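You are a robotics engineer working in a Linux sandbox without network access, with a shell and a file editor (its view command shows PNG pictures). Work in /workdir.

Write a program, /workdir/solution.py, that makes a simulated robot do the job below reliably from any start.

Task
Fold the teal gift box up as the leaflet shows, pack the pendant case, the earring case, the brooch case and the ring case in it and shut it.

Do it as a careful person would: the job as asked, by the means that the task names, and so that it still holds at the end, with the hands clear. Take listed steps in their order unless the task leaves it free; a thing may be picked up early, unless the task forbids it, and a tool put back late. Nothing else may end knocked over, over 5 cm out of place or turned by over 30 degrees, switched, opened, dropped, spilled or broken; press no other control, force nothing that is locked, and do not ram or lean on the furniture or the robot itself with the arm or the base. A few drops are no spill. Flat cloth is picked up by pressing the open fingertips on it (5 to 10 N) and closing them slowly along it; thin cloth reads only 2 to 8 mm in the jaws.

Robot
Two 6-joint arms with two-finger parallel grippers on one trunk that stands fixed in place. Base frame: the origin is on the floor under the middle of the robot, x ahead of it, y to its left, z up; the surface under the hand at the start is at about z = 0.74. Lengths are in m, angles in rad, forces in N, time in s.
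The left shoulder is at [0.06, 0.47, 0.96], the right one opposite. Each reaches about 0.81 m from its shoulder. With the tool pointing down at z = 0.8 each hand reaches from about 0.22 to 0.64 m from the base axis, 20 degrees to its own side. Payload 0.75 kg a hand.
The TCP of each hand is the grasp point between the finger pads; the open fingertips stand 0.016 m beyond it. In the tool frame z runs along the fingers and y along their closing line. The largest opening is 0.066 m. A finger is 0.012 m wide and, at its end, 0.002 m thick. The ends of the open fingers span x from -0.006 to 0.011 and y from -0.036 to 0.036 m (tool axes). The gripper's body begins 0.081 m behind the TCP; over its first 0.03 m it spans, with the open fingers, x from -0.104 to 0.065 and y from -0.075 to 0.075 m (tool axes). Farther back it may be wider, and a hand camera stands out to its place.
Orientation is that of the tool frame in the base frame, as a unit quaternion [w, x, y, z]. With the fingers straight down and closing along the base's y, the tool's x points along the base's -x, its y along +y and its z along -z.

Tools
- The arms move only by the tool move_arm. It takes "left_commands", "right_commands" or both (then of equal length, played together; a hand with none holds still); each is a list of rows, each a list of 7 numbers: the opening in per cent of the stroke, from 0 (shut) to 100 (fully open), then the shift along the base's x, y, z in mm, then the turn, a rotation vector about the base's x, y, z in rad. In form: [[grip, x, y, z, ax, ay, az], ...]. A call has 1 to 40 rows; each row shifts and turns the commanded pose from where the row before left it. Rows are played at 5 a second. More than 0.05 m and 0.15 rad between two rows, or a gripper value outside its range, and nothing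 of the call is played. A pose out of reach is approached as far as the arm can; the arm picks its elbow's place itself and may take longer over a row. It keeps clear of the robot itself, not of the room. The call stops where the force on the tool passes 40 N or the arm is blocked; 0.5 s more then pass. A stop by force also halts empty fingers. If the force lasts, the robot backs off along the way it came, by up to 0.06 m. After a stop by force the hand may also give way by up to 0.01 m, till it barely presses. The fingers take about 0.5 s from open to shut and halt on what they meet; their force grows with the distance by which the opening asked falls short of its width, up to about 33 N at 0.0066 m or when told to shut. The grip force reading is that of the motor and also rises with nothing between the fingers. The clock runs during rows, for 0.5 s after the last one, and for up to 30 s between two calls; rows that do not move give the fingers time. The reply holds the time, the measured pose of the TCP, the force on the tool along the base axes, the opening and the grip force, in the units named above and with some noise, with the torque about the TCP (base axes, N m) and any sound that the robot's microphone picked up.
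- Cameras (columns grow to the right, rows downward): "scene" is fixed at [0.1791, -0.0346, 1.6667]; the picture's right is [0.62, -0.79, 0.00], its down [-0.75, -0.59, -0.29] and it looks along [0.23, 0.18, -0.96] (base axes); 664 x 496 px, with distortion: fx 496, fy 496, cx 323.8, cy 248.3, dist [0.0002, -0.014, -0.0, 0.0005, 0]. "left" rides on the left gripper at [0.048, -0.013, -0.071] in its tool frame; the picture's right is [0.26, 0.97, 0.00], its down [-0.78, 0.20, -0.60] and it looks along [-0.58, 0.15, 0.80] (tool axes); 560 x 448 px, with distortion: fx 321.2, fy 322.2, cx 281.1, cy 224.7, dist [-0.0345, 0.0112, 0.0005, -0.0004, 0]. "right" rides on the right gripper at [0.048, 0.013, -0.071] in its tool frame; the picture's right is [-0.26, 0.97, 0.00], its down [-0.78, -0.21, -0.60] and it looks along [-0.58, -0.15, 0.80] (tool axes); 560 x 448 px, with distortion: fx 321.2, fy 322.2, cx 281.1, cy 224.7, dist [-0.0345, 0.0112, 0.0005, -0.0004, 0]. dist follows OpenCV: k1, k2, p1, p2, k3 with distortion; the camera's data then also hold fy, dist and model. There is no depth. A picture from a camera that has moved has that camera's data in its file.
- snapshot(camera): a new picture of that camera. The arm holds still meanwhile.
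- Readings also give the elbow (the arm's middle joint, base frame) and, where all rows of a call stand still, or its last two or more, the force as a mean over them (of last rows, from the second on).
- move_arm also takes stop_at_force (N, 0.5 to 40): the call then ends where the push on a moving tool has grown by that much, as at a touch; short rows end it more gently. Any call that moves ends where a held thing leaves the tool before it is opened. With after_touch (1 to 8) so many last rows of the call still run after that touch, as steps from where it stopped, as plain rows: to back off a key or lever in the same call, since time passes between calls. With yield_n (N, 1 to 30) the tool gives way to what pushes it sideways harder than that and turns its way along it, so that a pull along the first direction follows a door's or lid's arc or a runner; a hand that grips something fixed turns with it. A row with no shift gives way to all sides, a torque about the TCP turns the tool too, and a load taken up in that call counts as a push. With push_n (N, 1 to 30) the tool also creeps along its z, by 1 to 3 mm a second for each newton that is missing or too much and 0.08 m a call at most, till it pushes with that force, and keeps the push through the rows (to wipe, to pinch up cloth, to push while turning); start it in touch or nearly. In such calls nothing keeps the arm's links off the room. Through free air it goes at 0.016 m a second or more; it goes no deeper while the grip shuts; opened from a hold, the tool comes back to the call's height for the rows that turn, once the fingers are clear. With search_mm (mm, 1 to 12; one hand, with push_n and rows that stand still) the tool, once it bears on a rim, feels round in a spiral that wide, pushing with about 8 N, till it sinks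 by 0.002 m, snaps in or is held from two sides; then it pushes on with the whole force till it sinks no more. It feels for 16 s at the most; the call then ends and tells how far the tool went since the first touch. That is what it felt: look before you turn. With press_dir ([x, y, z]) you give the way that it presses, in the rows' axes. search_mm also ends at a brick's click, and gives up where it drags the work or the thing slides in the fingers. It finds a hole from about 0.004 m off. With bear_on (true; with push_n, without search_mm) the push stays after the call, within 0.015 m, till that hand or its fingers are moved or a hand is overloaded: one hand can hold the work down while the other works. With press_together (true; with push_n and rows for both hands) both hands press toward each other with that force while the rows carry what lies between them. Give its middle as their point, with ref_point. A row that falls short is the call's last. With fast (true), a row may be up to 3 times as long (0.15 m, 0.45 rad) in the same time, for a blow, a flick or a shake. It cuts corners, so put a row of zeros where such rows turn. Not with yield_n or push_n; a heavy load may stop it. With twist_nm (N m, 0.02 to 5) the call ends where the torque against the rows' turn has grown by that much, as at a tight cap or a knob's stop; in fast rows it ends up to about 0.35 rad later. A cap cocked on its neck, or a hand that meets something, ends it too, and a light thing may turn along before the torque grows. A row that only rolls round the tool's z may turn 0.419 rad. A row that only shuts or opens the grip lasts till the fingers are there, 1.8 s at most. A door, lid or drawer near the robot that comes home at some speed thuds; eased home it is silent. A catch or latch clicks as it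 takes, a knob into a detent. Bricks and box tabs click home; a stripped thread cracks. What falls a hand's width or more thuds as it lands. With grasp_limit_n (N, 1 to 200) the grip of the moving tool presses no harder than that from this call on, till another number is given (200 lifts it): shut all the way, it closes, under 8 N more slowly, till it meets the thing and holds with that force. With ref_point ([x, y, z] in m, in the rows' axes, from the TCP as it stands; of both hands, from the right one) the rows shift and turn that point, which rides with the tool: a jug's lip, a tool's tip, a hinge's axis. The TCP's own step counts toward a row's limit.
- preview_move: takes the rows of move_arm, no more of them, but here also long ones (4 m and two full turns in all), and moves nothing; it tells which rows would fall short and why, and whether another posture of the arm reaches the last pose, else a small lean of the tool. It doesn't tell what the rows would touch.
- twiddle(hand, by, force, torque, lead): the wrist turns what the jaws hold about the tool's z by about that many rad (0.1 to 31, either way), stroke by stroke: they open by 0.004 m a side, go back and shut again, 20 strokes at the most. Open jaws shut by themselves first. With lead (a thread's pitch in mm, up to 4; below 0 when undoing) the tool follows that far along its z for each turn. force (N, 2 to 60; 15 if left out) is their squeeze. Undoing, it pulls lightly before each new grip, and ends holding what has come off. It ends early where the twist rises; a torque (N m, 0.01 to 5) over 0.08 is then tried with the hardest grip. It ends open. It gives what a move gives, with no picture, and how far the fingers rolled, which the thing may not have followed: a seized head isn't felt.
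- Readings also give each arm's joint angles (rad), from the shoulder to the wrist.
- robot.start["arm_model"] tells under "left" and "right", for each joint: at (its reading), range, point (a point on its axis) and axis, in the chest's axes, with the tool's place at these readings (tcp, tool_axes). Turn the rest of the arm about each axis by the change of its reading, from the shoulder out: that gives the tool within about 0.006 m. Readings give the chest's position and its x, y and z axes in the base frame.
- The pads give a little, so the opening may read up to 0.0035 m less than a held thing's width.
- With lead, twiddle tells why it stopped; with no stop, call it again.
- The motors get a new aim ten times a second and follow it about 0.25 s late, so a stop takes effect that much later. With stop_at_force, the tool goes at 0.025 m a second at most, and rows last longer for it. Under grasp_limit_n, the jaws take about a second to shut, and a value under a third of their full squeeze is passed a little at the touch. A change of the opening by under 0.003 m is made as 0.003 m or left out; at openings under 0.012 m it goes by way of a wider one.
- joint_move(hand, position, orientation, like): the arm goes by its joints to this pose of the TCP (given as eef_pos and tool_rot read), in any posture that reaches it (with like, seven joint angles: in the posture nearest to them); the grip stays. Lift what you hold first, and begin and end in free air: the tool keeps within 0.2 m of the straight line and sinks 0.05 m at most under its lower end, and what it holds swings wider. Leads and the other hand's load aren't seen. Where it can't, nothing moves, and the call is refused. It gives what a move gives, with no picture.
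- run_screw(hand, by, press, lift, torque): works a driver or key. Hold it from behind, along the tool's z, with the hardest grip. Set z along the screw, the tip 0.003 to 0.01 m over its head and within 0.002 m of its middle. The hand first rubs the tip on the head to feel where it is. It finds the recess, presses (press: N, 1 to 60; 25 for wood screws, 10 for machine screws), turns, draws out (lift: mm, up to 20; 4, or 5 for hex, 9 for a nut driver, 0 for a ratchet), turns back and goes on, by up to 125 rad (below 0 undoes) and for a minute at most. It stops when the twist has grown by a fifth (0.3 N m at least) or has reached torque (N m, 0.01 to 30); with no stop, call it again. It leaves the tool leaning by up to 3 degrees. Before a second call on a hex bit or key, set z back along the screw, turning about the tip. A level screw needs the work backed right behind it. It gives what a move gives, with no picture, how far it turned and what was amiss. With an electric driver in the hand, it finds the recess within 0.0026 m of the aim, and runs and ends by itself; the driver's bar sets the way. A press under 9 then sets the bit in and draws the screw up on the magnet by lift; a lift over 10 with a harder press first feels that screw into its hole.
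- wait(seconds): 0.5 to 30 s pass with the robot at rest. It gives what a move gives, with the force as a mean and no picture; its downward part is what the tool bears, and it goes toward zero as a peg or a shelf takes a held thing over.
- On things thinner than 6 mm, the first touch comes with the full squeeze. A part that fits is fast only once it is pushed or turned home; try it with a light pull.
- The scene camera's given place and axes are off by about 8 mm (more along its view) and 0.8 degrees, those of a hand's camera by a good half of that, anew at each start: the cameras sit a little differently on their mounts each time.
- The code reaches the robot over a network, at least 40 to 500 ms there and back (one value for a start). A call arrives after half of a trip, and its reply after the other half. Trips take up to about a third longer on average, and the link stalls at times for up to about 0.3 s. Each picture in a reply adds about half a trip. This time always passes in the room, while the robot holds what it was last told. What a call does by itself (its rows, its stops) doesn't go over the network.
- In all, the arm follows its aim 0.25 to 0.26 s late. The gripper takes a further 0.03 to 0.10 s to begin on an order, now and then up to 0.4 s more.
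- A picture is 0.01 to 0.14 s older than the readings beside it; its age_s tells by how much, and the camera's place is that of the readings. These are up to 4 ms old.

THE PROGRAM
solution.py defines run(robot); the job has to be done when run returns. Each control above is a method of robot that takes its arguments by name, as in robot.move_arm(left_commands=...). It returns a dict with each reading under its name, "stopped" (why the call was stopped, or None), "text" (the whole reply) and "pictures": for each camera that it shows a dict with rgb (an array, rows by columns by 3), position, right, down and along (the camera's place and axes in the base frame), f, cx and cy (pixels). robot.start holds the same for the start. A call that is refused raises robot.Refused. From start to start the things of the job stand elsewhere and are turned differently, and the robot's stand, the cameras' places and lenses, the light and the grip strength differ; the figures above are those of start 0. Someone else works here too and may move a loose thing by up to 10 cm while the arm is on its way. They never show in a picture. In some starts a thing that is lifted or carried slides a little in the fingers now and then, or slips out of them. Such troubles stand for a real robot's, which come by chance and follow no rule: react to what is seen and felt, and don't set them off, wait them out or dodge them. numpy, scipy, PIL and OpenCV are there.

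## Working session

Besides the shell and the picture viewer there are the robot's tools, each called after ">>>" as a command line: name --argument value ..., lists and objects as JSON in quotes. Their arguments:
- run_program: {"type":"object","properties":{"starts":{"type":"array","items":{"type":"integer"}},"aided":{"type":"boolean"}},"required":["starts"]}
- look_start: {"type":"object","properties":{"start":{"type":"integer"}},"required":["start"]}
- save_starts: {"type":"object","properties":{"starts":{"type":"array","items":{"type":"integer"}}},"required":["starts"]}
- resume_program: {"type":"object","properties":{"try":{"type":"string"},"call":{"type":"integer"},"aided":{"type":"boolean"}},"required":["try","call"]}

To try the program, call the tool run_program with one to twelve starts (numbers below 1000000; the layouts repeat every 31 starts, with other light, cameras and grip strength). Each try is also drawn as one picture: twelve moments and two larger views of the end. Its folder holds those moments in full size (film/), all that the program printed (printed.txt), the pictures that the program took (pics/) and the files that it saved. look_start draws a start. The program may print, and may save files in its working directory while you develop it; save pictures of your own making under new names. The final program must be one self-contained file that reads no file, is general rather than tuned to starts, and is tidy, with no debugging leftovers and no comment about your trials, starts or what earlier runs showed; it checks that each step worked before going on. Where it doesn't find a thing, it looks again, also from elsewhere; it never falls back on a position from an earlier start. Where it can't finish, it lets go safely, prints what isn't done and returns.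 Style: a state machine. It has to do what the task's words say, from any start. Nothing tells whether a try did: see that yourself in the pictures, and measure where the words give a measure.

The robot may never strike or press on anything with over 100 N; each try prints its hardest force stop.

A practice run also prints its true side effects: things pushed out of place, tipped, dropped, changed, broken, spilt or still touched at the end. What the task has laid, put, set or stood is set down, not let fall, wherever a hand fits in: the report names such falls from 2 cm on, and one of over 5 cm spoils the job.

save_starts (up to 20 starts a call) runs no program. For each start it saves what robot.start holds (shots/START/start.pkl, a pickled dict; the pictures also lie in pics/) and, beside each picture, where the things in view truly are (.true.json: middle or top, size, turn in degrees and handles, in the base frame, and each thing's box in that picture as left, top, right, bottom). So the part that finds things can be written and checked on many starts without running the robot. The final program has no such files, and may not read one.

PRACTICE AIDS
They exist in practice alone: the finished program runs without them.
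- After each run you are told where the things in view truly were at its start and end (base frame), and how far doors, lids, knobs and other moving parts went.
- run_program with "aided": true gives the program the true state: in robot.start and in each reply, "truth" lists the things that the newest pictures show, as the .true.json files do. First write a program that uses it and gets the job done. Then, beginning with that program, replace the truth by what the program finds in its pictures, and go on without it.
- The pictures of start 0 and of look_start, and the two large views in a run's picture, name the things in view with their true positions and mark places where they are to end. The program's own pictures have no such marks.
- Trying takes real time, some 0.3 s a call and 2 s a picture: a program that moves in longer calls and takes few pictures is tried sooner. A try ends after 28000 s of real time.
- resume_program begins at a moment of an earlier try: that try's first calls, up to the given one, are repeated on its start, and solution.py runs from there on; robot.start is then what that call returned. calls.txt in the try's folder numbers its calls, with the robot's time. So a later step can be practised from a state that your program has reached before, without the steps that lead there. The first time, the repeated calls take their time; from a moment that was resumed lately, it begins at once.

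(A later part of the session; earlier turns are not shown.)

```bash
cd /workdir; cat src/d_plan.py src/e_strokes.py
```

```text
# ---------------------------------------------------------------- room for the hands and the box

class Hull:
    """A convex piece of the hand as half-spaces, with points along its edges."""

    def __init__(self, corners):
        hull = ConvexHull(corners)
        planes = np.unique(hull.equations.round(6), axis=0)
        self.normals, self.offsets = planes[:, :3], -planes[:, 3]
        on = abs(corners @ self.normals.T - self.offsets) < 1e-5
        self.points = np.concatenate([
            np.linspace(corners[i], corners[j], int(np.linalg.norm(corners[i] - corners[j]) / (2 * MM)) + 2)
            for i, j in combinations(hull.vertices, 2) if (on[i] & on[j]).sum() >= 2])

    def distance(self, points):
        return (points @ self.normals.T - self.offsets).max(axis=-1)


FINGERS = {s: Hull(finger_hull(s, 0.0)) for s in (1, -1)}
PALM_HULLS = [Hull(part) for part in PALM]
# The hand as balls (x, y, z, radius); those of the fingers move apart with them.
PALM_BALLS = np.array([(0, y, -92, 40) for y in (-50, 0, 50)] + [(0, 0, z, 42) for z in (-140, -190)]
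                      + [(-78, 0, -107, 40), (46, 0, -82, 32)]) * MM
FINGER_BALLS = np.array([(4, 2, 6, 11), (2, 7, -14, 18), (0, 14, -45, 27)]) * MM
BODY_X, BODY_Z = 0.188, 0.843              # the robot's own platform reaches this far and this high
SIDES = ("left", "right")
OTHER = {"left": "right", "right": "left"}


def finger_points(finger, opening):
    return FINGERS[finger].points + finger * opening / 2 * EY


def hand_balls(pose, opening):
    balls = np.concatenate([PALM_BALLS] + [(FINGER_BALLS + (0, opening / 2, 0, 0)) * (1, s, 1, 1) for s in (1, -1)])
    return np.c_[carry(pose, balls[:, :3]), balls[:, 3]]


def balls_apart(a, b):
    """The least gap between two sets of balls; b may be a stack of such sets."""
    gaps = cdist(a[:, :3], b.reshape(-1, 4)[:, :3]) - a[:, 3:] - b.reshape(-1, 4)[:, 3]
    return gaps.min(axis=0).reshape(b.shape[:-1]).min(axis=-1)


def hand_corners(pose, opening):
    return carry(pose, np.concatenate(PALM + [finger_hull(s, opening)[:8] for s in (1, -1)]))


def card_points(angles, panels=PANELS):
    """Points all over these panels, in the box frame."""
    frames = panel_frames(np.eye(4), angles)
    return np.concatenate([np.empty((0, 3))] + [carry(frames[s.panel], s.cloud) for s in SOLIDS if s.panel in panels])


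def clearance(pose, opening, for_palm, for_fingers):
    """The least gap from a hand's palm to one set of points on the card and from its fingers to another."""
    palm, fingers = (carry(inverse(pose), points) for points in (for_palm, for_fingers))
    palm, fingers = palm[palm[:, 2] < -0.05], fingers[(abs(fingers) < 0.08).all(axis=1)]
    gaps = [hull.distance(palm) for hull in PALM_HULLS]
    gaps += [hull.distance(fingers - s * opening / 2 * EY) for s, hull in FINGERS.items()]
    return np.concatenate(gaps).min(initial=0.02) - CARD / 2


class Room:
    """Which of the table is bare, and how high the things on the rest of it may be."""

    CELL, CORNER, SHAPE = 5 * MM, np.array([0.0, -0.7]), (190, 300)
    TALL, BESIDE, LOW = 0.13, 0.05, 0.022
    NEAR_EDGE, FAR = 0.27, 0.6

    def __init__(self):
        self.cells = np.c_[np.indices(self.SHAPE).reshape(2, -1).T * self.CELL + self.CORNER,
                           np.full(np.prod(self.SHAPE), TABLE_Z)]
        self.bare = np.zeros(len(self.cells), bool)
        self.cases = {}                        # where each case was last seen outside the box
        self.measure()

    def see(self, belief, picture):
        """Any picture can show that the table is bare; only the one from above, that something stands on it."""
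        pose = belief.camera(picture)
        pixels, depth = picture.pixels(pose, self.cells)
        seen = (depth > 0.05) & picture.inside(pixels) & ~picture.at(belief.hidden(picture, pose, 6), pixels)
        seen &= ~picture.at(picture.is_teal, pixels)
        colour = np.log(picture.at(picture.rgb, pixels) + 4)
        tint = colour[:, ::2] - colour[:, 1:2]
        card = carry(belief.box(), card_points(belief.angles()))
        near_card = cKDTree(card).query(self.cells, distance_upper_bound=0.05)[0]
        wood = seen & (near_card > 0.015) & (near_card < 0.05) & (tint[:, 0] - tint[:, 1] > 0.3)
        if wood.sum() > 50:
            table = np.linalg.norm(tint - np.median(tint[wood], axis=0), axis=1) < 0.2
            self.bare |= seen & table
            if picture.camera == "scene":
                self.bare &= ~seen | table | (colour.max(axis=1) < np.median(colour[wood, 0]) - 0.6)
        self.bare |= near_card < 9 * MM
        self.measure()

    def measure(self):
        taken = ~self.bare & (self.cells[:, 0] > self.NEAR_EDGE)
        taken = cv2.morphologyEx(taken.reshape(self.SHAPE).astype(np.uint8), cv2.MORPH_OPEN, np.ones((4, 4), np.uint8))
        heights = np.where(self.cells[:, 0] > self.FAR, self.TALL, self.BESIDE)
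        for place in self.cases.values():
            heights[np.linalg.norm(self.cells[:, :2] - place[:2], axis=1) < 0.11] = self.LOW
        self.heights = cv2.dilate(taken * heights.reshape(self.SHAPE), np.ones((5, 5), np.uint8))
        outside, inside = (cv2.distanceTransform(mask, cv2.DIST_L2, 5) for mask in (1 - taken, taken))
        self.distances = (outside - inside) * self.CELL

    def at(self, grid, points):
        index = np.round((points[..., :2] - self.CORNER) / self.CELL).astype(int)
        return grid[np.clip(index[..., 0], 0, self.SHAPE[0] - 1), np.clip(index[..., 1], 0, self.SHAPE[1] - 1)]

    def hand_fits(self, corners):
        """Whether a hand with these corners (or each of many) is clear of the things around and of the robot."""
        height = self.at(self.heights, corners)
        return (((corners[..., 2] > TABLE_Z + height + 0.01) | (height == 0))
                & ((corners[..., 0] > BODY_X) | (corners[..., 2] > BODY_Z))).all(axis=-1)


# ---------------------------------------------------------------- choosing a stroke, an arm and a place
# Strokes are given in the box frame, so that they follow the box when it is seen to have moved.

class Stroke:
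    """One way to do a step: make(angles) gives its keys for the creases as they are."""

    def __init__(self, make, angles, cost=0.0, sides=SIDES):
        self.make, self.cost, self.sides = make, cost, sides
        keys = make(angles)
        self.keys = [keys[i] for i in np.unique(np.linspace(0, len(keys) - 1, 7).round().astype(int))]
        self.poses = np.array([key.pose for key in self.keys])
        self.wrists = self.poses[:, :3, 3] - Chain.HAND * self.poses[:, :3, 2]
        self.corners = np.concatenate([hand_corners(key.pose, key.opening) for key in self.keys])
        self.balls = np.array([hand_balls(key.pose, key.opening) for key in self.keys])

    def is_clear(self, touched):
        """Whether the hand keeps off the table and the card; the fingers may touch the named panels."""
        rest = [name for name in PANELS if name not in touched]
        return all(hand_corners(key.pose, 0.0)[:8 * len(PALM), 2].min() > 0.015
                   and clearance(key.pose, key.opening, card_points(key.angles), card_points(key.angles, rest)) > 2 * MM
                   for key in self.keys)

    def ease(self, rig, side, boxes):
        """How well an arm can play the stroke with the box in each of these frames; -inf where it cannot."""
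        chain = rig.hands[side].chain
        q = chain.joints(boxes[:, None] @ self.poses) - rig.belief[side][:6]
        room = chain.room(q).min(axis=1)
        able = (side in self.sides) & (room > 0.08) & (abs(np.diff(q, axis=1)).max(axis=(1, 2), initial=0) < 1.5)
        able[able] = rig.room.hand_fits(spread_over(boxes[able], self.corners))
        return np.where(able, np.minimum(room, 0.4) - self.cost, -np.inf)


def pressing(spot, lean, heading, spin, angles):
    """The key at which the shut fingers stand on a spot of the box frame."""
    rot = turn(heading * EZ) @ turn(lean * EY) @ turn(spin * EZ) @ DOWN
    tip = np.r_[finger_hull(1, 0)[:4], finger_hull(-1, 0)[:4]]
    low = tip[tip @ rot[2] < (tip @ rot[2]).min() + 0.3 * MM].mean(axis=0)
    return [Key(frame(rot, spot - rot @ low), 0.0, angles=angles)]


def laid_over(pose, edge):
    """The pose, shifted so that the shut fingers lie across an edge along x, their tips reaching beyond it."""
    pose = shifted(pose, (edge[1] + 6 * MM - carry(pose, finger_hull(1, 0)[:4] * (1, 0, 1))[:, 1].min()) * EY)
    points = carry(pose, np.r_[finger_points(1, 0), finger_points(-1, 0)])
    over = points[abs(points[:, 1] - edge[1]) < MM]
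    return shifted(pose, (edge - over[over[:, 2].argmin()]) * (1, 0, 1))


def leaning(wall, spot, lean, heading, spin, angles):
    """The key at which the shut fingers, from outside, lie across a wall's top at a spot of its inner edge."""
    about = frame(np.c_[-PANELS[wall].axis, np.cross(PANELS[wall].axis, EZ), EZ])
    spot = carry(inverse(about), spot)
    return [key._replace(pose=about @ laid_over(key.pose, spot)) for key in pressing(spot, lean, heading, spin, angles)]


TILTS = [(0, 0), *product((22, 43), range(0, 360, 30))]
RIM = np.array([0, -58.4, 44])             # the inner edge of the latched front wall's top, in mm
RIM_TILTS = list(product((45, 55), range(-150, -29, 15)))


def holds_on(spots, stages, wall=None):
    """Ways to press on one of these spots (in mm), flat or on a wall, that keep clear of the card in these stages."""
    spots = np.array(list(spots)) * MM
    make, tilts = (partial(leaning, wall), RIM_TILTS) if wall else (pressing, TILTS)
    points = np.concatenate([card_points(angles) for angles in stages])
    points = points[points[:, 2] > spots[0, 2] + 3 * MM]
    holds = [Stroke(partial(make, spot, lean * DEG, heading * DEG, spin * DEG), stages[0], lean / 300)
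             for spot, (lean, heading), spin in product(spots, tilts, (0, 90, 180, 270))]
    return [hold for hold in holds if hold.corners[:8 * len(PALM), 2].min() > 0.015
            and clearance(hold.poses[0], 0.0, points, points) > 4 * MM]


# A task is one step of the job: the strokes that could do it, the procedure that plays one, and up to two lists of
# holds for the other hand: of the first it needs one all through the stroke, of the second one at its end.
SPANS = slice(None), slice(-1, None)
Task = namedtuple("Task", "name creases strokes holds perform")
Plan = namedtuple("Plan", "score task side stroke holds index", defaults=(None,) * 5)


def standing_walls(angles):
    walls = [name for name in ("left side", "right side") if 60 * DEG < angles[name] < 110 * DEG]
    return walls + ["front"] if is_latched(angles) else walls


def is_latched(angles):
    return angles["front"] > 78 * DEG and angles["top"] + angles["inner"] > 140 * DEG


class Places:
    """The places to which the box can be slid without touching anything, and the way to each."""

    STEP = np.array([0.015, 0.015, 10 * DEG])

    def __init__(self, rig):
        now, may_turn = rig.belief["place"], standing_walls(rig.belief.angles())
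        counts = [np.arange(np.ceil((low - at) / step), (high - at) / step)
                  for low, high, at, step in zip((0.27, -0.05), (0.56, 0.42), now, self.STEP)]
        counts = [np.union1d(steps, [0]) for steps in counts] + [np.arange(-19, 20) if may_turn else [0]]
        cells = np.stack(np.meshgrid(*counts, indexing="ij"), axis=-1)
        self.places, here = now + cells * self.STEP, (cells == 0).all(axis=-1)
        points = card_points(rig.belief.angles())
        rim = np.concatenate([np.linspace(a, b, int(np.linalg.norm(b - a) / 0.015) + 1, endpoint=False)
                              for hull in [points[ConvexHull(points[:, :2]).vertices]]
                              for a, b in zip(hull, np.roll(hull, -1, axis=0))])
        rim = spread_over(placed(self.places.reshape(-1, 3)), rim)
        space = np.minimum(rig.room.at(rig.room.distances, rim), rim[..., 0] - BODY_X).min(axis=1).reshape(here.shape)
        self.steps = np.where(here, 0.0, np.inf)
        for step in range(1, here.size):
            free = space >= min(0.012, space[here][0] + 3 * MM * (step - 2))
            reached = binary_dilation(np.isfinite(self.steps), np.ones((3, 3, 3))) & free & np.isinf(self.steps)
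            if not reached.any():
                break
            self.steps[reached] = step
        self.cells = np.argwhere(np.isfinite(self.steps))
        self.boxes = placed(self.places[tuple(self.cells.T)])
        self.costs = 0.03 * self.steps[tuple(self.cells.T)]

    def way(self, index):
        cell, home, way = self.cells[index], np.argwhere(self.steps == 0)[0], []
        while self.steps[tuple(cell)] > 0:
            way.insert(0, self.places[tuple(cell)])
            nearer = self.cells[(abs(self.cells - cell).max(axis=1) == 1)
                                & (self.steps[tuple(self.cells.T)] < self.steps[tuple(cell)])]
            aim = cell + (home - cell) / self.steps[tuple(cell)]
            cell = min(nearer, key=lambda near: np.linalg.norm(near - aim))
        return way


def arms_cross(left, right):
    """Whether with the wrists at these points one hand would stand in the way of the other's forearm."""
    crossed = left[..., 1] < right[..., 1] - 0.06
    for side, own, other in (("left", left, right), ("right", right, left)):
        way, apart = unit((Chain(side).shoulder - own)[..., :2]), (other - own)[..., :2]
        along = (apart * way).sum(axis=-1)
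        crossed |= (along > 0) & ((apart ** 2).sum(axis=-1) - along ** 2 < 0.085 ** 2)
    return crossed


def best_plan(rig, task, boxes, costs=0.0):
    """The best arm, stroke and holds for a task, with the box in one of these frames."""
    best = Plan(-np.inf)
    if not (task.strokes and all(task.holds)):
        return best
    balls = [np.array([np.concatenate(hold.balls) for hold in holds]) for holds in task.holds]
    wrists = [np.array([hold.wrists[-1:] for hold in holds]) for holds in task.holds]
    fits = [[balls_apart(np.concatenate(stroke.balls[span]), group) > 0.008 for group, span in zip(balls, SPANS)]
            for stroke in task.strokes]
    for side in SIDES:
        ease = np.array([stroke.ease(rig, side, boxes) for stroke in task.strokes]) - costs
        places = np.argsort(-ease.max(axis=0))[:1500]
        places = places[np.isfinite(ease.max(axis=0)[places])]
        holding = [np.array([hold.ease(rig, OTHER[side], boxes[places]) for hold in holds]) for holds in task.holds]
        for stroke, own, fit in zip(task.strokes, ease[:, places], fits):
            tables = [np.where(row[:, None], table, -np.inf) for row, table in zip(fit, holding)]
            hope = 0.6 * own + 0.4 * np.min([table.max(axis=0) for table in tables] or [own], axis=0)
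            for j in np.argsort(-hope)[:200]:
                if hope[j] <= best.score:
                    break
                box, columns = boxes[places[j]], []
                for table, theirs, span in zip(tables, wrists, SPANS):
                    pair = {side: carry(box, stroke.wrists[span]), OTHER[side]: carry(box, theirs)}
                    columns.append(np.where(arms_cross(**pair).any(axis=1), -np.inf, table[:, j]))
                score = 0.6 * own[j] + 0.4 * min([column.max() for column in columns] or [own[j]])
                if score > best.score:
                    best = Plan(score, task, side, stroke,
                                [holds[column.argmax()] for holds, column in zip(task.holds, columns)], places[j])
    return best


def plan_any(rig, makers, content):
    """A plan for one of some tasks, and the way along which to slide the box first if no plan reaches this score."""
    tasks, best = [], Plan(-np.inf)
    for make in makers:
        tasks.append(make())
        best = max(best, best_plan(rig, tasks[-1], rig.belief.box()[None]), key=lambda plan: plan.score)
        if best.score > content:
            return best, []
    places = Places(rig)
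    moved = max((best_plan(rig, task, places.boxes, places.costs) for task in tasks), key=lambda plan: plan.score)
    if moved.score > best.score + 0.06:
        return moved, places.way(moved.index)
    if best.task is None:
        raise Trouble(f"no hand finds a way to {tasks[0].name}")
    return best, []


# ---------------------------------------------------------------- strokes
# A fold frame is a crease's own: x out along the unfolded panel, y toward its inner face, z along the hinge.
# A hand in it leans outward by `lean` and along the hinge by `pitch`; `flip` turns it half round.

LENGTH = {"side": 40.1 * MM, "wing": 32.2 * MM, "flap": 31.5 * MM, "inner": 39.4 * MM, "front": 41.6 * MM,
          "lid": 124.8 * MM}
ROLL = ("front", "top", "inner")
COVER = ("back", "lid", "flap")
SQUARE = np.pi / 2
FORK = 0.03                                # the opening at which one finger works alone
OUTER, INNER = 1, -1


def length_of(crease):
    return LENGTH[crease.split()[-1]]


def fold_frame(crease, angles):
    panel = PANELS[crease]
    own = frame(np.c_[np.cross(EZ, panel.axis), EZ, panel.axis], panel.pivot)
    return panel_frames(np.eye(4), angles)[panel.parent] @ own


def edge_at(length, angle, u):
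    """Where the back of a panel ends, in its fold frame."""
    return length * radial(angle) + CARD / 2 * radial(angle - SQUARE) + u * EZ


def fork(point, opening, finger, lean, pitch, flip):
    """A pose that closes across the hinge, with the outer or the inner fingertip at a point."""
    across = np.array([np.cos(lean), -np.sin(lean), 0])
    along = -np.cos(pitch) * np.array([np.sin(lean), np.cos(lean), 0]) - np.sin(pitch) * EZ
    pose = tool_pose(point, along, flip * across, TIP + flip * finger * opening / 2 * EY)
    return shifted(pose, 5 * MM * abs(pose[1, 0]) * EY)


def behind(hinge, angle, length, overlap, u, opening, finger, lean, pitch, flip):
    """A pose in which one finger touches the back of a panel, reaching this far over its edge."""
    way = max(angle, SQUARE)
    point = hinge + edge_at(length, angle, u) - overlap * radial(way)
    pose = fork((point[0], max(point[1], 3 * MM), point[2]), opening, finger, lean, pitch, flip)
    spots, out = carry(pose, finger_points(flip * finger, opening)) - hinge, radial(way - SQUARE)
    past_edge = (length - spots @ radial(angle)) / max(out @ radial(angle), 1e-6)
    past_back = (spots @ radial(angle + SQUARE) + CARD / 2) / max(-out @ radial(angle + SQUARE), 1e-6)
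    return shifted(pose, np.minimum(past_edge, past_back).max() * out)


def coming_to(keys, aside, height=0.025):
    """The keys, after two more that come down beside the first and then close in on it."""
    first = keys[0]._replace(pose=shifted(keys[0].pose, aside), push=NO_PUSH)
    return [first._replace(pose=shifted(first.pose, -height * first.pose[:3, 2])), first] + keys


def lift_keys(crease, u, pitch, flip, angles, end=50 * DEG):
    """One finger stands on the blank, the other takes a flat panel by its edge; tilting the hand raises the edge."""
    length, base = length_of(crease), fold_frame(crease, angles)
    stand = np.array([-min(0.02, STROKE - length - 5 * MM), CARD / 2, u])

    def key(angle, spare=0.0, height=0.0):
        reach = edge_at(length, angle, u) + 0.5 * MM * radial(angle + SQUARE) - stand
        width = min(np.linalg.norm(reach) + spare, STROKE)
        pose = fork(stand + height * EY, width, INNER, -np.arctan2(reach[1], reach[0]), pitch, flip)
        return Key(base @ pose, width, angles={**angles, crease: angle})

    return ([key(0, 4.5 * MM, height * MM) for height in (30, 6, 0)] + [key(angle) for angle in np.linspace(0, end, 7)]
            + [key(end, STROKE, height * MM) for height in (4, 30)])


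def last_hinge(creases, angles):
    """The hinge of the last of some panels in a row and its angle, in the fold frame of the first."""
    hinge = (inverse(fold_frame(creases[0], angles)) @ fold_frame(creases[-1], angles))[:3, 3] * (1, 1, 0)
    return hinge, sum(angles[name] for name in creases)


def sweep_keys(creases, end, u, lean, pitch, flip, angles):
    """The outer finger gets behind the raised edge of a row of panels and carries the first round to the end angle."""
    length, start, base, keys = length_of(creases[-1]), angles[creases[0]], fold_frame(creases[0], angles), []
    for turned in np.linspace(0, end - start, int((end - start) / (11 * DEG)) + 2):
        load = min(1, turned / (15 * DEG))
        state = {**angles, creases[0]: start + turned, **{name: angles[name] + 7 * DEG * load for name in creases[1:]}}
        hinge, angle = last_hinge(creases, state)
        overlap = length * np.interp(angle, (35 * DEG, 60 * DEG), (0.5, 0.27))
        pose = behind(hinge, angle, length, overlap, u, FORK, OUTER, lean, pitch, flip)
        keys.append(Key(base @ pose, FORK, base[:3, :3] @ radial(max(angle, 50 * DEG) + SQUARE) * 5 * load, state))
    return coming_to(keys, 8 * MM * base[:3, 0])


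def there_and_back(start, peak, rest, count):
    return [*np.linspace(start, peak, count), *np.linspace(peak, rest, count // 2 + 1)[1:]]


def ear_keys(ear, end, pitch, flip, angles):
    """The fingers take an ear by its faces from above, turn it about its hinge, and last draw its side upright."""
    side = PANELS[ear].parent

    def key(angle, lean=min(angles[side], 84 * DEG), over=0.0):
        state = {**angles, ear: angle, side: lean}
        base = fold_frame(ear, state)
        up = np.sign(base[2, 2]) * EZ
        height = carry(inverse(base), PANELS[side].pivot) * EZ + (23 * MM + over) * up
        along = -np.cos(pitch) * up - np.sin(pitch) * radial(angle)
        return Key(base @ tool_pose(0.032 * radial(angle) + height, along, flip * radial(angle + SQUARE)), 0.026,
                   angles=state)

    return ([key(angles[ear], over=0.035)] + [key(angle) for angle in there_and_back(angles[ear], end, 87 * DEG, 13)]
            + [key(87 * DEG, SQUARE)])


def crimp_keys(u, pitch, flip, angles):
    """The fingers take the inner wall by its faces and bend it on its own crease, sparing that of the wall top."""
    base = fold_frame("front", angles)

    def key(stage, over=0.0):
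        state = {**angles, **dict(zip(ROLL, stage))}
        hinge, angle = last_hinge(ROLL, state)
        point = hinge + (0.011 + over) * radial(angle) + u * EZ
        return Key(base @ fork(point, 0.0, OUTER, SQUARE - angle, pitch, flip), 0.026, angles=state)

    start, (peak, rest) = [angles[name] for name in ROLL], np.array([(30, 15, 82), (38, 14, 38)]) * DEG
    return [key(start, 0.045)] + [key(stage) for stage in there_and_back(start, peak, rest, 9)]


def roll_keys(u, lean, pitch, flip, angles):
    """The inner finger stands the front up, folds the inner wall down and draws it and the top in over the ears."""
    base, keys = fold_frame("front", angles), []
    stages = np.array([[angles[name] / DEG for name in ROLL], (88, 22, max(50, angles["inner"] / DEG + 8)),
                       (88, 22, 115), (88, 55, 122)]) * DEG
    for share in np.r_[np.linspace(0, 0.15, 4), np.linspace(0.2, 1, 13)]:
        state = {**angles, **{name: np.interp(share, (0, 0.2, 0.8, 1), values) for name, values in zip(ROLL, stages.T)}}
        hinge, angle = last_hinge(ROLL, state)
        reach, force, tilt, spare = (np.interp(share, (0, 0.2, 0.35, 0.8, 1), values) for values in (
            np.array([27, 33, 34, 34, 34]) * MM, (1, 6, 8, 8, 8), lean * np.array([0.45, 1, 1, 0.75, 0]),
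            np.array([8, 8, 0, 0, 0]) * MM))
        wall = edge_at(0.025, stages[-1, 0], 0)[0]
        width = (wall - (hinge + edge_at(reach, angle, 0))[0]) / np.cos(tilt) + spare if share >= 0.2 else 0.048
        push = force * radial(min(angle, np.pi) + SQUARE)
        pose = behind(hinge, angle, LENGTH["inner"], LENGTH["inner"] - reach, u, width, INNER, tilt, pitch, flip)
        keys.append(Key(base @ pose, width, base[:3, :3] @ push, state))
    return coming_to(keys, 12 * MM * base[:3, 0])


def wall_keys(wall, u, pitch, flip, angles):
    """The fingers come down over a standing wall, to take it by its faces and hold it upright."""
    base, middle = fold_frame(wall, angles), np.array([-3.4 * MM * (wall == "front"), length_of(wall), u])
    return [Key(base @ fork(middle + over * EY, 0.0, OUTER, 0.0, pitch, flip), FORK, angles=angles)
            for over in (0.02, -0.02)]


def choices(make, angles, touched, **options):
    """Of the strokes for all combinations of these options, each given as {value: cost}, those that have room."""
    strokes = (Stroke(partial(make, *(value for value, _ in combination)), angles, sum(cost for _, cost in combination))
               for combination in product(*(option.items() for option in options.values())))
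    return [stroke for stroke in strokes if stroke.is_clear(touched)]


def degrees(*values, best=0, cost=0.003):
    return {value * DEG: abs(value - best) * cost for value in values}


def millimetres(*values, best=0, cost=0.001):
    return {value * MM: abs(value - best) * cost for value in values}


FLIPS = {1: 0.0, -1: 0.0}


def back_keys(wing, along, lean, share, flip, angles, end=91 * DEG):
    """The fingers take a standing wing by its faces, and raise the lid and the back wall by it."""
    spot = PANELS[wing].pivot * (1, 0, 1) + along * EY + 14 * MM * np.cross(EZ, PANELS[wing].axis)

    def key(angle, over=0.0):
        state = {**angles, "back": angle}
        face = panel_frames(np.eye(4), state)[wing]
        rot = turn((lean + share * (angle - angles["back"])) * EX) @ turn(8 * DEG * PANELS[wing].axis)
        return Key(tool_pose(carry(face, spot) + over * rot @ EZ, rot @ -EZ, flip * rot @ EX), 0.026, angles=state)

    return [key(angles["back"], 0.04)] + [key(angle) for angle in there_and_back(angles["back"], end, 34 * DEG, 10)]


def lid_keys(u, lean, pitch, flip, angles, end=66 * DEG):
    """The inner finger gets behind the lid and carries it over, till the outer one stands behind the back wall."""
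    base, keys = fold_frame("back", angles), []
    width = (60 * MM * np.sin(end) + 0.5 * MM) / np.cos(lean)
    stages = np.r_[np.linspace((angles["back"], angles["lid"], 0.035), (SQUARE, 5 * DEG, 0.04), 6),
                   np.linspace((SQUARE, 15 * DEG, 0.052), (SQUARE, 35 * DEG, 0.065), 3),
                   np.linspace((SQUARE, 50 * DEG, 0.065), (SQUARE, end, 0.065), 3)]
    for back, lid, overlap in stages:
        lid = max(lid, min(angles["lid"], 50 * DEG))
        state = {**angles, "back": back, "lid": lid}
        pose = behind(*last_hinge(COVER[:2], state), LENGTH["lid"], overlap, u, width, INNER, lean, pitch, flip)
        push = radial(back + lid + SQUARE) * 0.25 / (LENGTH["lid"] - overlap)
        keys.append(Key(base @ pose, width, base[:3, :3] @ push, state))
    return coming_to(keys, 0.022 * EY)


def lowered(key, lid, force):
    """The last of the lid's keys, tipped about its outer fingertip till the lid is at this angle."""
    tips = carry(key.pose, [TIP + s * key.opening / 2 * EY for s in (1, -1)])
    pivot = tips[tips[:, 1].argmax()]
    return Key(swing(pivot, (lid - key.angles["lid"]) * EX) @ key.pose, key.opening, force, {**key.angles, "lid": lid})


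def tuck_keys(stages, u, lean, pitch, flip, angles):
    """The shut fingers, from the front, carry the flap through these angles of back wall, lid and flap."""
    base, keys = fold_frame("back", angles), []
    for stage in stages:
        state = {**angles, **dict(zip(COVER, stage))}
        hinge, angle = last_hinge(COVER, state)
        pose = behind(hinge, angle, LENGTH["flap"], 0.011, u, 0.0, OUTER, -lean, pitch, flip)
        force = np.interp(state["flap"], (angles["flap"], 105 * DEG), (1, 7))
        keys.append(Key(base @ pose, 0.0, base[:3, :3] @ radial(angle + SQUARE) * force, state))
    return keys


def rim_key(u, lean, pitch, flip, angles):
    """The shut fingers lie across the top of the front wall, leaning away from the box."""
    pose = fold_frame("back", angles) @ fork(np.zeros(3), 0.0, OUTER, -lean, pitch, flip)
    return Key(laid_over(pose, RIM * MM + u * EX), 0.0, angles=angles)


def front_keys(u, lean, pitch, flip, angles):
    """All that the hand at the front does while the lid is shut: it holds the rim, then folds the flap."""
    stages = np.array([(90, 67, 50), (90, 71, 108)]) * DEG
    return [rim_key(u, lean, pitch, flip, angles)] + tuck_keys(stages, u, lean, pitch, flip, angles)


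def grasp_key(name, axis, pitch, flip):
    """The open fingers round a case, in its frame, closing along one of its axes."""
    across = flip * np.eye(3)[axis]
    along = turn(pitch * across) @ -EZ
    tip = (CASE_FOOT + 10 * MM) * EZ + along * (3.5 * MM - 5 * MM * abs(np.sin(pitch))) / np.cos(pitch)
    return Key(tool_pose(tip, along, across), 2 * CASES[name][axis] + 6 * MM)


def setting_keys(slot, grasp, angles):
    """The fingers bring a case down onto its place in the box."""
    return [Key(shifted(slot @ grasp.pose, height * EZ), grasp.opening, angles=angles) for height in (0.05, 0.025, 0.0)]
```

```bash
cd /workdir; cat src/f_acts.py src/h_job.py
```

```text
# ---------------------------------------------------------------- looking

SIGHT = {"left": unit([-0.72, 0.15, 0.68]), "right": unit([-0.72, -0.15, 0.68])}    # clear of the fingers, tool axes
LENS = np.array([0.048, 0.0, -0.071])
SURE = 0.05                                # the lead from which a crease's angle counts as seen


def view_poses(rig, side, target, distances, leans=(0, 25, 45)):
    """(pose, joints) from which this hand's camera sees a point, with room all round the hand."""
    chain, found = rig.hands[side].chain, []
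    card = carry(rig.belief.box(), card_points(rig.belief.angles()))
    home = np.arctan2(*(chain.shoulder - target)[1::-1])
    for distance, lean, veer, spin in product(distances, leans, (0, -60, 60), range(0, 360, 60)):
        if lean or not veer:
            rot = (turn((home + veer * DEG) * EZ) @ turn(lean * DEG * EY) @ turn(spin * DEG * EZ) @ turn(40 * DEG * EY)
                   @ DOWN)
            pose = frame(rot, target - rot @ (LENS + distance * SIGHT[side]))
            q = chain.joints(pose)
            corners = hand_corners(pose, STROKE)
            if (chain.room(q) > 0.15 and corners[:, 2].min() > TABLE_Z + 0.06 and rig.room.hand_fits(corners - 0.02 * EX)
                    and clearance(pose, STROKE, card, card) > 0.015):
                found.append((pose, q))
    return found


def parking(side):
    sign = 1 if side == "left" else -1
    return frame(turn(-sign * 0.3 * EZ) @ DOWN, (0.32, sign * 0.42, TABLE_Z + 0.17))


def park(rig, *sides):
    rig.play({side: rig.route(side, parking(side)) for side in sides if gap(rig.aim(side), parking(side))[0] > 0.01})


def make_way(rig, side, *poses):
    """Park the other hand if it is near any of these poses or the way there."""
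    other, path = OTHER[side], [rig.aim(side), *poses]
    spots = [between(a, b, share) for a, b in zip(path, path[1:]) for share in (0.33, 0.67, 1)]
    swept = np.concatenate([hand_balls(shifted(spot, z * EZ), STROKE) for spot in spots for z in (0, 0.08)])
    if balls_apart(swept, hand_balls(rig.aim(other), STROKE)) < 0.08:
        park(rig, other)


def views_of(rig, target, sides=SIDES, leans=(0, 25, 45)):
    """Pictures of a point, each from another place: by the hands' cameras, and at last from above."""
    lenses = []
    for side in (*sides, *sides):
        views = [(pose, q) for pose, q in view_poses(rig, side, target, (0.2, 0.26), leans)
                 if all(np.linalg.norm(carry(pose, LENS) - lens) > 0.09 for lens in lenses)]
        if views:
            pose, _ = min(views, key=lambda view: np.linalg.norm((view[1] - rig.hands[side].q) * (2, 2, 2, 1, 1, 0.6)))
            lenses.append(carry(pose, LENS))
            make_way(rig, side, pose)
            rig.travel(side, pose, STROKE)
            yield rig.picture(side)
    park(rig, *SIDES)
    yield rig.picture("scene")


def fit_creases(belief, picture, creases, sure):
    """Fit the box with some creases read afresh. Returns which of them showed, or None if the picture disagrees."""
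    for _ in range(2):
        start, shown = belief.state(), {}
        if creases:
            belief.fit_box(picture, borne_by(creases))
            shown = {name: angle for name, (angle, lead) in belief.scan(picture, creases).items() if lead > sure}
        scanned = belief.box()
        belief.restore(start)
        for name, angle in with_top(shown).items():
            belief.guess(name, angle, (6 if name in ROLL[1:] else 3) * DEG)
        if not belief.fit_box(picture):
            break
        if not shown or gap(scanned, belief.box())[0] < 3 * MM:
            counts = [belief.agreement(picture, borne_by([name])) for name in shown]
            return list(shown) if all(good >= 0.45 * count for good, count in counts) else None
        place = belief["place"]
        belief.restore(start)
        belief.guess("place", place, [3 * MM, 3 * MM, 0.02])
    return None


def take_in(belief, picture, creases=(), searches=((0.025, 15 * DEG), (0.125, 45 * DEG)), sure=SURE):
    """Bring the box's estimate up to date. Returns which of some creases showed, or None if the box did not."""
    before = belief.state()
    for reach in (None, *searches):
        if reach:
            belief.search([picture], reach)
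        shown = fit_creases(belief, picture, creases, sure)
        if shown is not None:
            return shown
        belief.restore(before)
    return None


def examine(rig, creases, side="left"):
    """Look at the box until it is found and the first of these creases shows; each further view settles it more."""
    belief = rig.belief
    panel = creases[0] if creases else "floor"
    target = carry(belief.box(), card_points(belief.angles(), [panel]).mean(axis=0))
    for count, picture in enumerate(views_of(rig, target, (side, OTHER[side]), (25, 45)), 1):
        shown = take_in(belief, picture, creases, sure=SURE / count)
        if shown is not None and set(creases[:1]) <= set(shown):
            return
    raise Trouble(f"the {panel} of the box is not to be seen")


def confirm(rig, side):
    """Before touching the box: see from close by that it lies where it was."""
    belief, before = rig.belief, rig.belief.box()
    belief.disturb(1.5 * MM)
    if take_in(belief, rig.picture(side), searches=()) is None and take_in(belief, rig.picture("scene")) is None:
        raise Trouble("the box is not to be seen")
    distance, angle = gap(before, belief.box())
    if distance > 0.015 or angle > 6 * DEG:
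        raise Trouble("the box has moved")


def survey(rig, side, count):
    """Pictures of the blank from postures as unlike as can be, which show the arm's own errors."""
    views = view_poses(rig, side, rig.belief.box()[:3, 3], (0.22, 0.30))
    taken, chosen = [rig.hands[side].q], []
    for _ in range(min(count, len(views))):
        pose, q = max(views, key=lambda view: min(np.linalg.norm((view[1] - q) * (2, 2, 2, 1, 1.5, 0.6)) for q in taken))
        taken.append(q)
        chosen.append((pose, q))
    while chosen:
        pose, _ = chosen.pop(int(np.argmin([abs(q - rig.hands[side].q).max() for _, q in chosen])))
        make_way(rig, side, pose)
        rig.travel(side, pose, STROKE, margin=0.04)
        yield rig.picture(side)


def overlook(rig):
    """With the hands out of the way, see the box and what stands around it from above. Returns the picture."""
    park(rig, *SIDES)
    picture = rig.picture("scene")
    if take_in(rig.belief, picture) is not None:
        rig.room.see(rig.belief, picture)
    return picture


# ---------------------------------------------------------------- touching the box

def on_box(rig, keys):
    box = rig.belief.box()
    return [Key(box @ key.pose, key.opening, box[:3, :3] @ key.push) for key in keys]


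def shut_on(keys):
    return [key._replace(opening=0.0) for key in keys]


def pushing(keys, push):
    return [key._replace(push=push) for key in keys]


def follow(rig, side, keys, speed=0.05, **options):
    """Play keys that are given in the box frame."""
    stopped = rig.move(side, *on_box(rig, keys), speed=speed, **options)
    if stopped:
        raise Trouble(f"the {side} hand was stopped: {stopped}")


def follow_held(rig, side, keys, speed):
    """Play keys while the other hand, which bears on the box, pushes against them."""
    track, holder = rig.track(side, on_box(rig, keys), speed), rig.hands[OTHER[side]]
    stopped = rig.play({side: track,
                        holder.side: [(holder.goal, 0.0, (-0.6, -0.6, 0) * push + holder.push * EZ) for *_, push in track]})
    if stopped:
        raise Trouble(f"the {side} hand was stopped: {stopped}")


def reach_for(rig, side, stroke):
    """Bring a hand to the start of a stroke and look from there. Returns the keys for the box as it is seen."""
    rig.travel(side, rig.belief.box() @ stroke.keys[0].pose, stroke.keys[0].opening)
    confirm(rig, side)
    return stroke.make(rig.belief.angles())


def press(rig, side, hold, force, look=True):
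    """Put the shut fingers on the box and bear down on it."""
    key = hold.keys[0]

    def over(height):
        return rig.within_reach(side, shifted(rig.belief.box() @ key.pose, height * EZ))

    if look:
        make_way(rig, side, over(0))
        rig.travel(side, over(0.04), STROKE)
        confirm(rig, side)
    rig.travel(side, over(0.04), 0.0)
    rig.move(side, over(0.007))
    if key.pose[2, 3] > 0.04:                  # the top of a wall is narrow
        rig.settle(side)
    rig.holder = side
    follow(rig, side, [key, key._replace(push=-force * EZ)], 0.03)
    rig.bear(side, force)
    rig.belief.disturb(2 * MM)


def unpress(rig, side):
    rig.holder = None
    rig.move(side, rig.aim(side), rig.within_reach(side, shifted(rig.aim(side), 0.05 * EZ)))
    rig.belief.disturb(2 * MM)


def haul(rig, way):
    """Slide the box through these places: by a standing wall if it has one, else under the pressing fingers."""
    belief = rig.belief
    while way:
        angles, boxes = belief.angles(), placed([belief["place"], *way])
        walls = standing_walls(angles)
        grips = [grip for wall in walls
                 for grip in choices(partial(wall_keys, wall), angles, [wall, *ROLL], u=millimetres(0, -30, 30),
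                                     pitch=degrees(0, -25, 25, -45, 45), flip=FLIPS)]
        options = []
        for grip, side in product(grips or holds_on(product([0], (0, -45, 45), [3]), [angles]), SIDES):
            ease, chain = grip.ease(rig, side, boxes), rig.hands[side].chain
            steady = np.r_[True, abs(np.diff(chain.joints(boxes @ grip.poses[-1]), axis=0)).max(axis=1) < 1]
            span = np.cumprod(np.isfinite(ease) & steady).sum()
            options.append((span, ease[:span].min(initial=1), side, grip))
        span, _, side, grip = max(options, key=lambda option: option[:2])
        if span < 2:
            raise Trouble("no hand can slide the box")
        make_way(rig, side, *(boxes[:span] @ grip.poses[-1]))
        if grips:
            keys = reach_for(rig, side, grip)
            follow(rig, side, keys)
            if rig.grip(side, 0.0, grasp_limit_n=15) < 0.5 * MM:
                raise Trouble("the fingers missed the wall")
            rig.move(side, *[shifted(box @ keys[-1].pose, MM * EZ) for box in boxes[1:span]], speed=0.06)
            rig.grip(side, FORK, grasp_limit_n=200)
            rig.back_off(side, 0.04)
        else:
            press(rig, side, grip, 6.0)
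            rig.move(side, *[Key(box @ grip.poses[0], 0.0, -6 * EZ) for box in boxes[1:span]], speed=0.05)
            unpress(rig, side)
        belief.guess("place", way[span - 2], [5 * MM, 5 * MM, 0.05])
        examine(rig, [], side)
        distance, angle = gap(belief.box(), boxes[span - 1])
        way = way[span - 1:] if distance < 0.025 and angle < 12 * DEG else []


# ---------------------------------------------------------------- the job

class Job:
    """The state machine. Each state is a method that returns the next one."""

    TRIES, SETBACKS = 5, 14                    # how often one step is tried, and how many troubles are borne in all

    def __init__(self, robot):
        self.rig = Rig(robot)
        self.plan, self.hauls, self.tries, self.troubles = None, 0, Counter(), []
        self.calibrated = False

    def run(self):
        state = self.find
        while state:
            try:
                state = state()
            except (Trouble, self.rig.robot.Refused) as trouble:
                self.troubles.append(str(trouble))
                if state == self.give_up:
                    break
                state = self.recover if len(self.troubles) < self.SETBACKS else self.give_up
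        self.report()

    def find(self):
        """Find the flat blank, and learn from looking at it how the arms and the cameras truly stand."""
        rig, belief = self.rig, self.rig.belief
        pictures = [rig.picture(camera, None if self.troubles else rig.robot.start) for camera in (*SIDES, "scene")]
        for picture in pictures[:2]:
            belief.fit_tips(picture)
            rig.anchor(picture.camera)
        belief.guess("place", find_blank(belief, pictures), [0.02, 0.02, 0.06])
        if not any([belief.fit_box(picture) for picture in pictures]):
            raise Trouble("the blank is not to be seen")
        rig.room.see(belief, pictures[2])
        spot_cases(rig, pictures[2], CASES)
        pictures = [picture for side in SIDES[::-1] for picture in survey(rig, side, 5)
                    if take_in(belief, picture) is not None]
        if len(pictures) < 6:
            raise Trouble("the blank does not show well enough")
        for picture in pictures:
            rig.room.see(belief, picture)
        spot_cases(rig, overlook(rig), CASES)
        self.calibrated = True
        return self.choose

    def open_steps(self):
        """The makers of the tasks that may come next."""
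        rig, angles = self.rig, self.rig.belief.angles()
        steps = folding_steps(angles)
        loose = [name for name in CASES if name not in rig.belief.packed]
        if steps or is_shut(angles):
            return steps
        if loose:
            locate(rig, loose[0])
            return self.open_steps() if loose[0] in rig.belief.packed else [partial(packing, rig, loose[0])]
        return [partial(shutting, angles)]

    def choose(self):
        """Pick the next step and the way to do it; slide the box first if the arms cannot do it where it lies."""
        steps = self.open_steps()
        if not steps:
            return self.finish
        content = 0.05 if self.hauls == 0 else -1.0
        self.plan, way = plan_any(self.rig, steps, content)
        if way:
            overlook(self.rig)
            self.plan, way = plan_any(self.rig, steps, content)
        if not way:
            return self.perform
        self.hauls += 1
        if self.hauls > self.TRIES:
            raise Trouble("the box cannot be brought into reach")
        haul(self.rig, way)
        return self.choose

    def perform(self):
        task, self.hauls = self.plan.task, 0
        self.tries[task.name] += 1
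        if self.tries[task.name] > self.TRIES:
            self.troubles.append(f"it did not work to {task.name}")
            return self.give_up
        task.perform(self.rig, self.plan)
        return self.check

    def check(self):
        """See what the step has done to the creases; the next choice goes by that."""
        if self.plan.task.creases:
            self.rig.belief.disturb(2 * MM, 3 * DEG)
            self.examine()
        return self.choose

    def examine(self):
        belief, plan = self.rig.belief, self.plan
        examine(self.rig, [name for name in plan.task.creases if name not in belief.locked], plan.side)
        if is_latched(belief.angles()):
            belief.lock_front()

    def let_go(self):
        """Open the fingers and draw them off, the box being held down meanwhile if it was."""
        rig, holder = self.rig, self.rig.holder
        for side in SIDES:
            rig.anchor(side)
        if holder:
            rig.move(holder, Key(rig.aim(holder), 0.0, -HOLD * EZ))
        for side, hand in rig.hands.items():
            if side != holder and gap(rig.aim(side), parking(side))[0] > 0.02:
                rig.grip(side, min(hand.width + 0.026, STROKE), grasp_limit_n=200)
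                rig.back_off(side, 0.06)
        if holder:
            unpress(rig, holder)
        park(rig, *SIDES)

    def recover(self):
        """Get the hands clear and see afresh how things stand."""
        self.let_go()
        if not self.calibrated:
            return self.find
        self.rig.belief.disturb(8 * MM, 7 * DEG)
        overlook(self.rig)
        if self.plan:
            self.examine()
        return self.choose

    def finish(self):
        park(self.rig, *SIDES)

    def give_up(self):
        self.let_go()

    def report(self):
        angles = self.rig.belief.angles()
        undone = ["folding the box"] * bool(folding_steps(angles))
        undone += [f"packing the {name}" for name in CASES if name not in self.rig.belief.packed]
        undone += ["shutting the lid"] * (not is_shut(angles))
        print(f"Not done: {', '.join(undone)} ({self.troubles[-1]})." if undone else "The box is folded, packed and shut.")


def run(robot):
    Job(robot).run()
```

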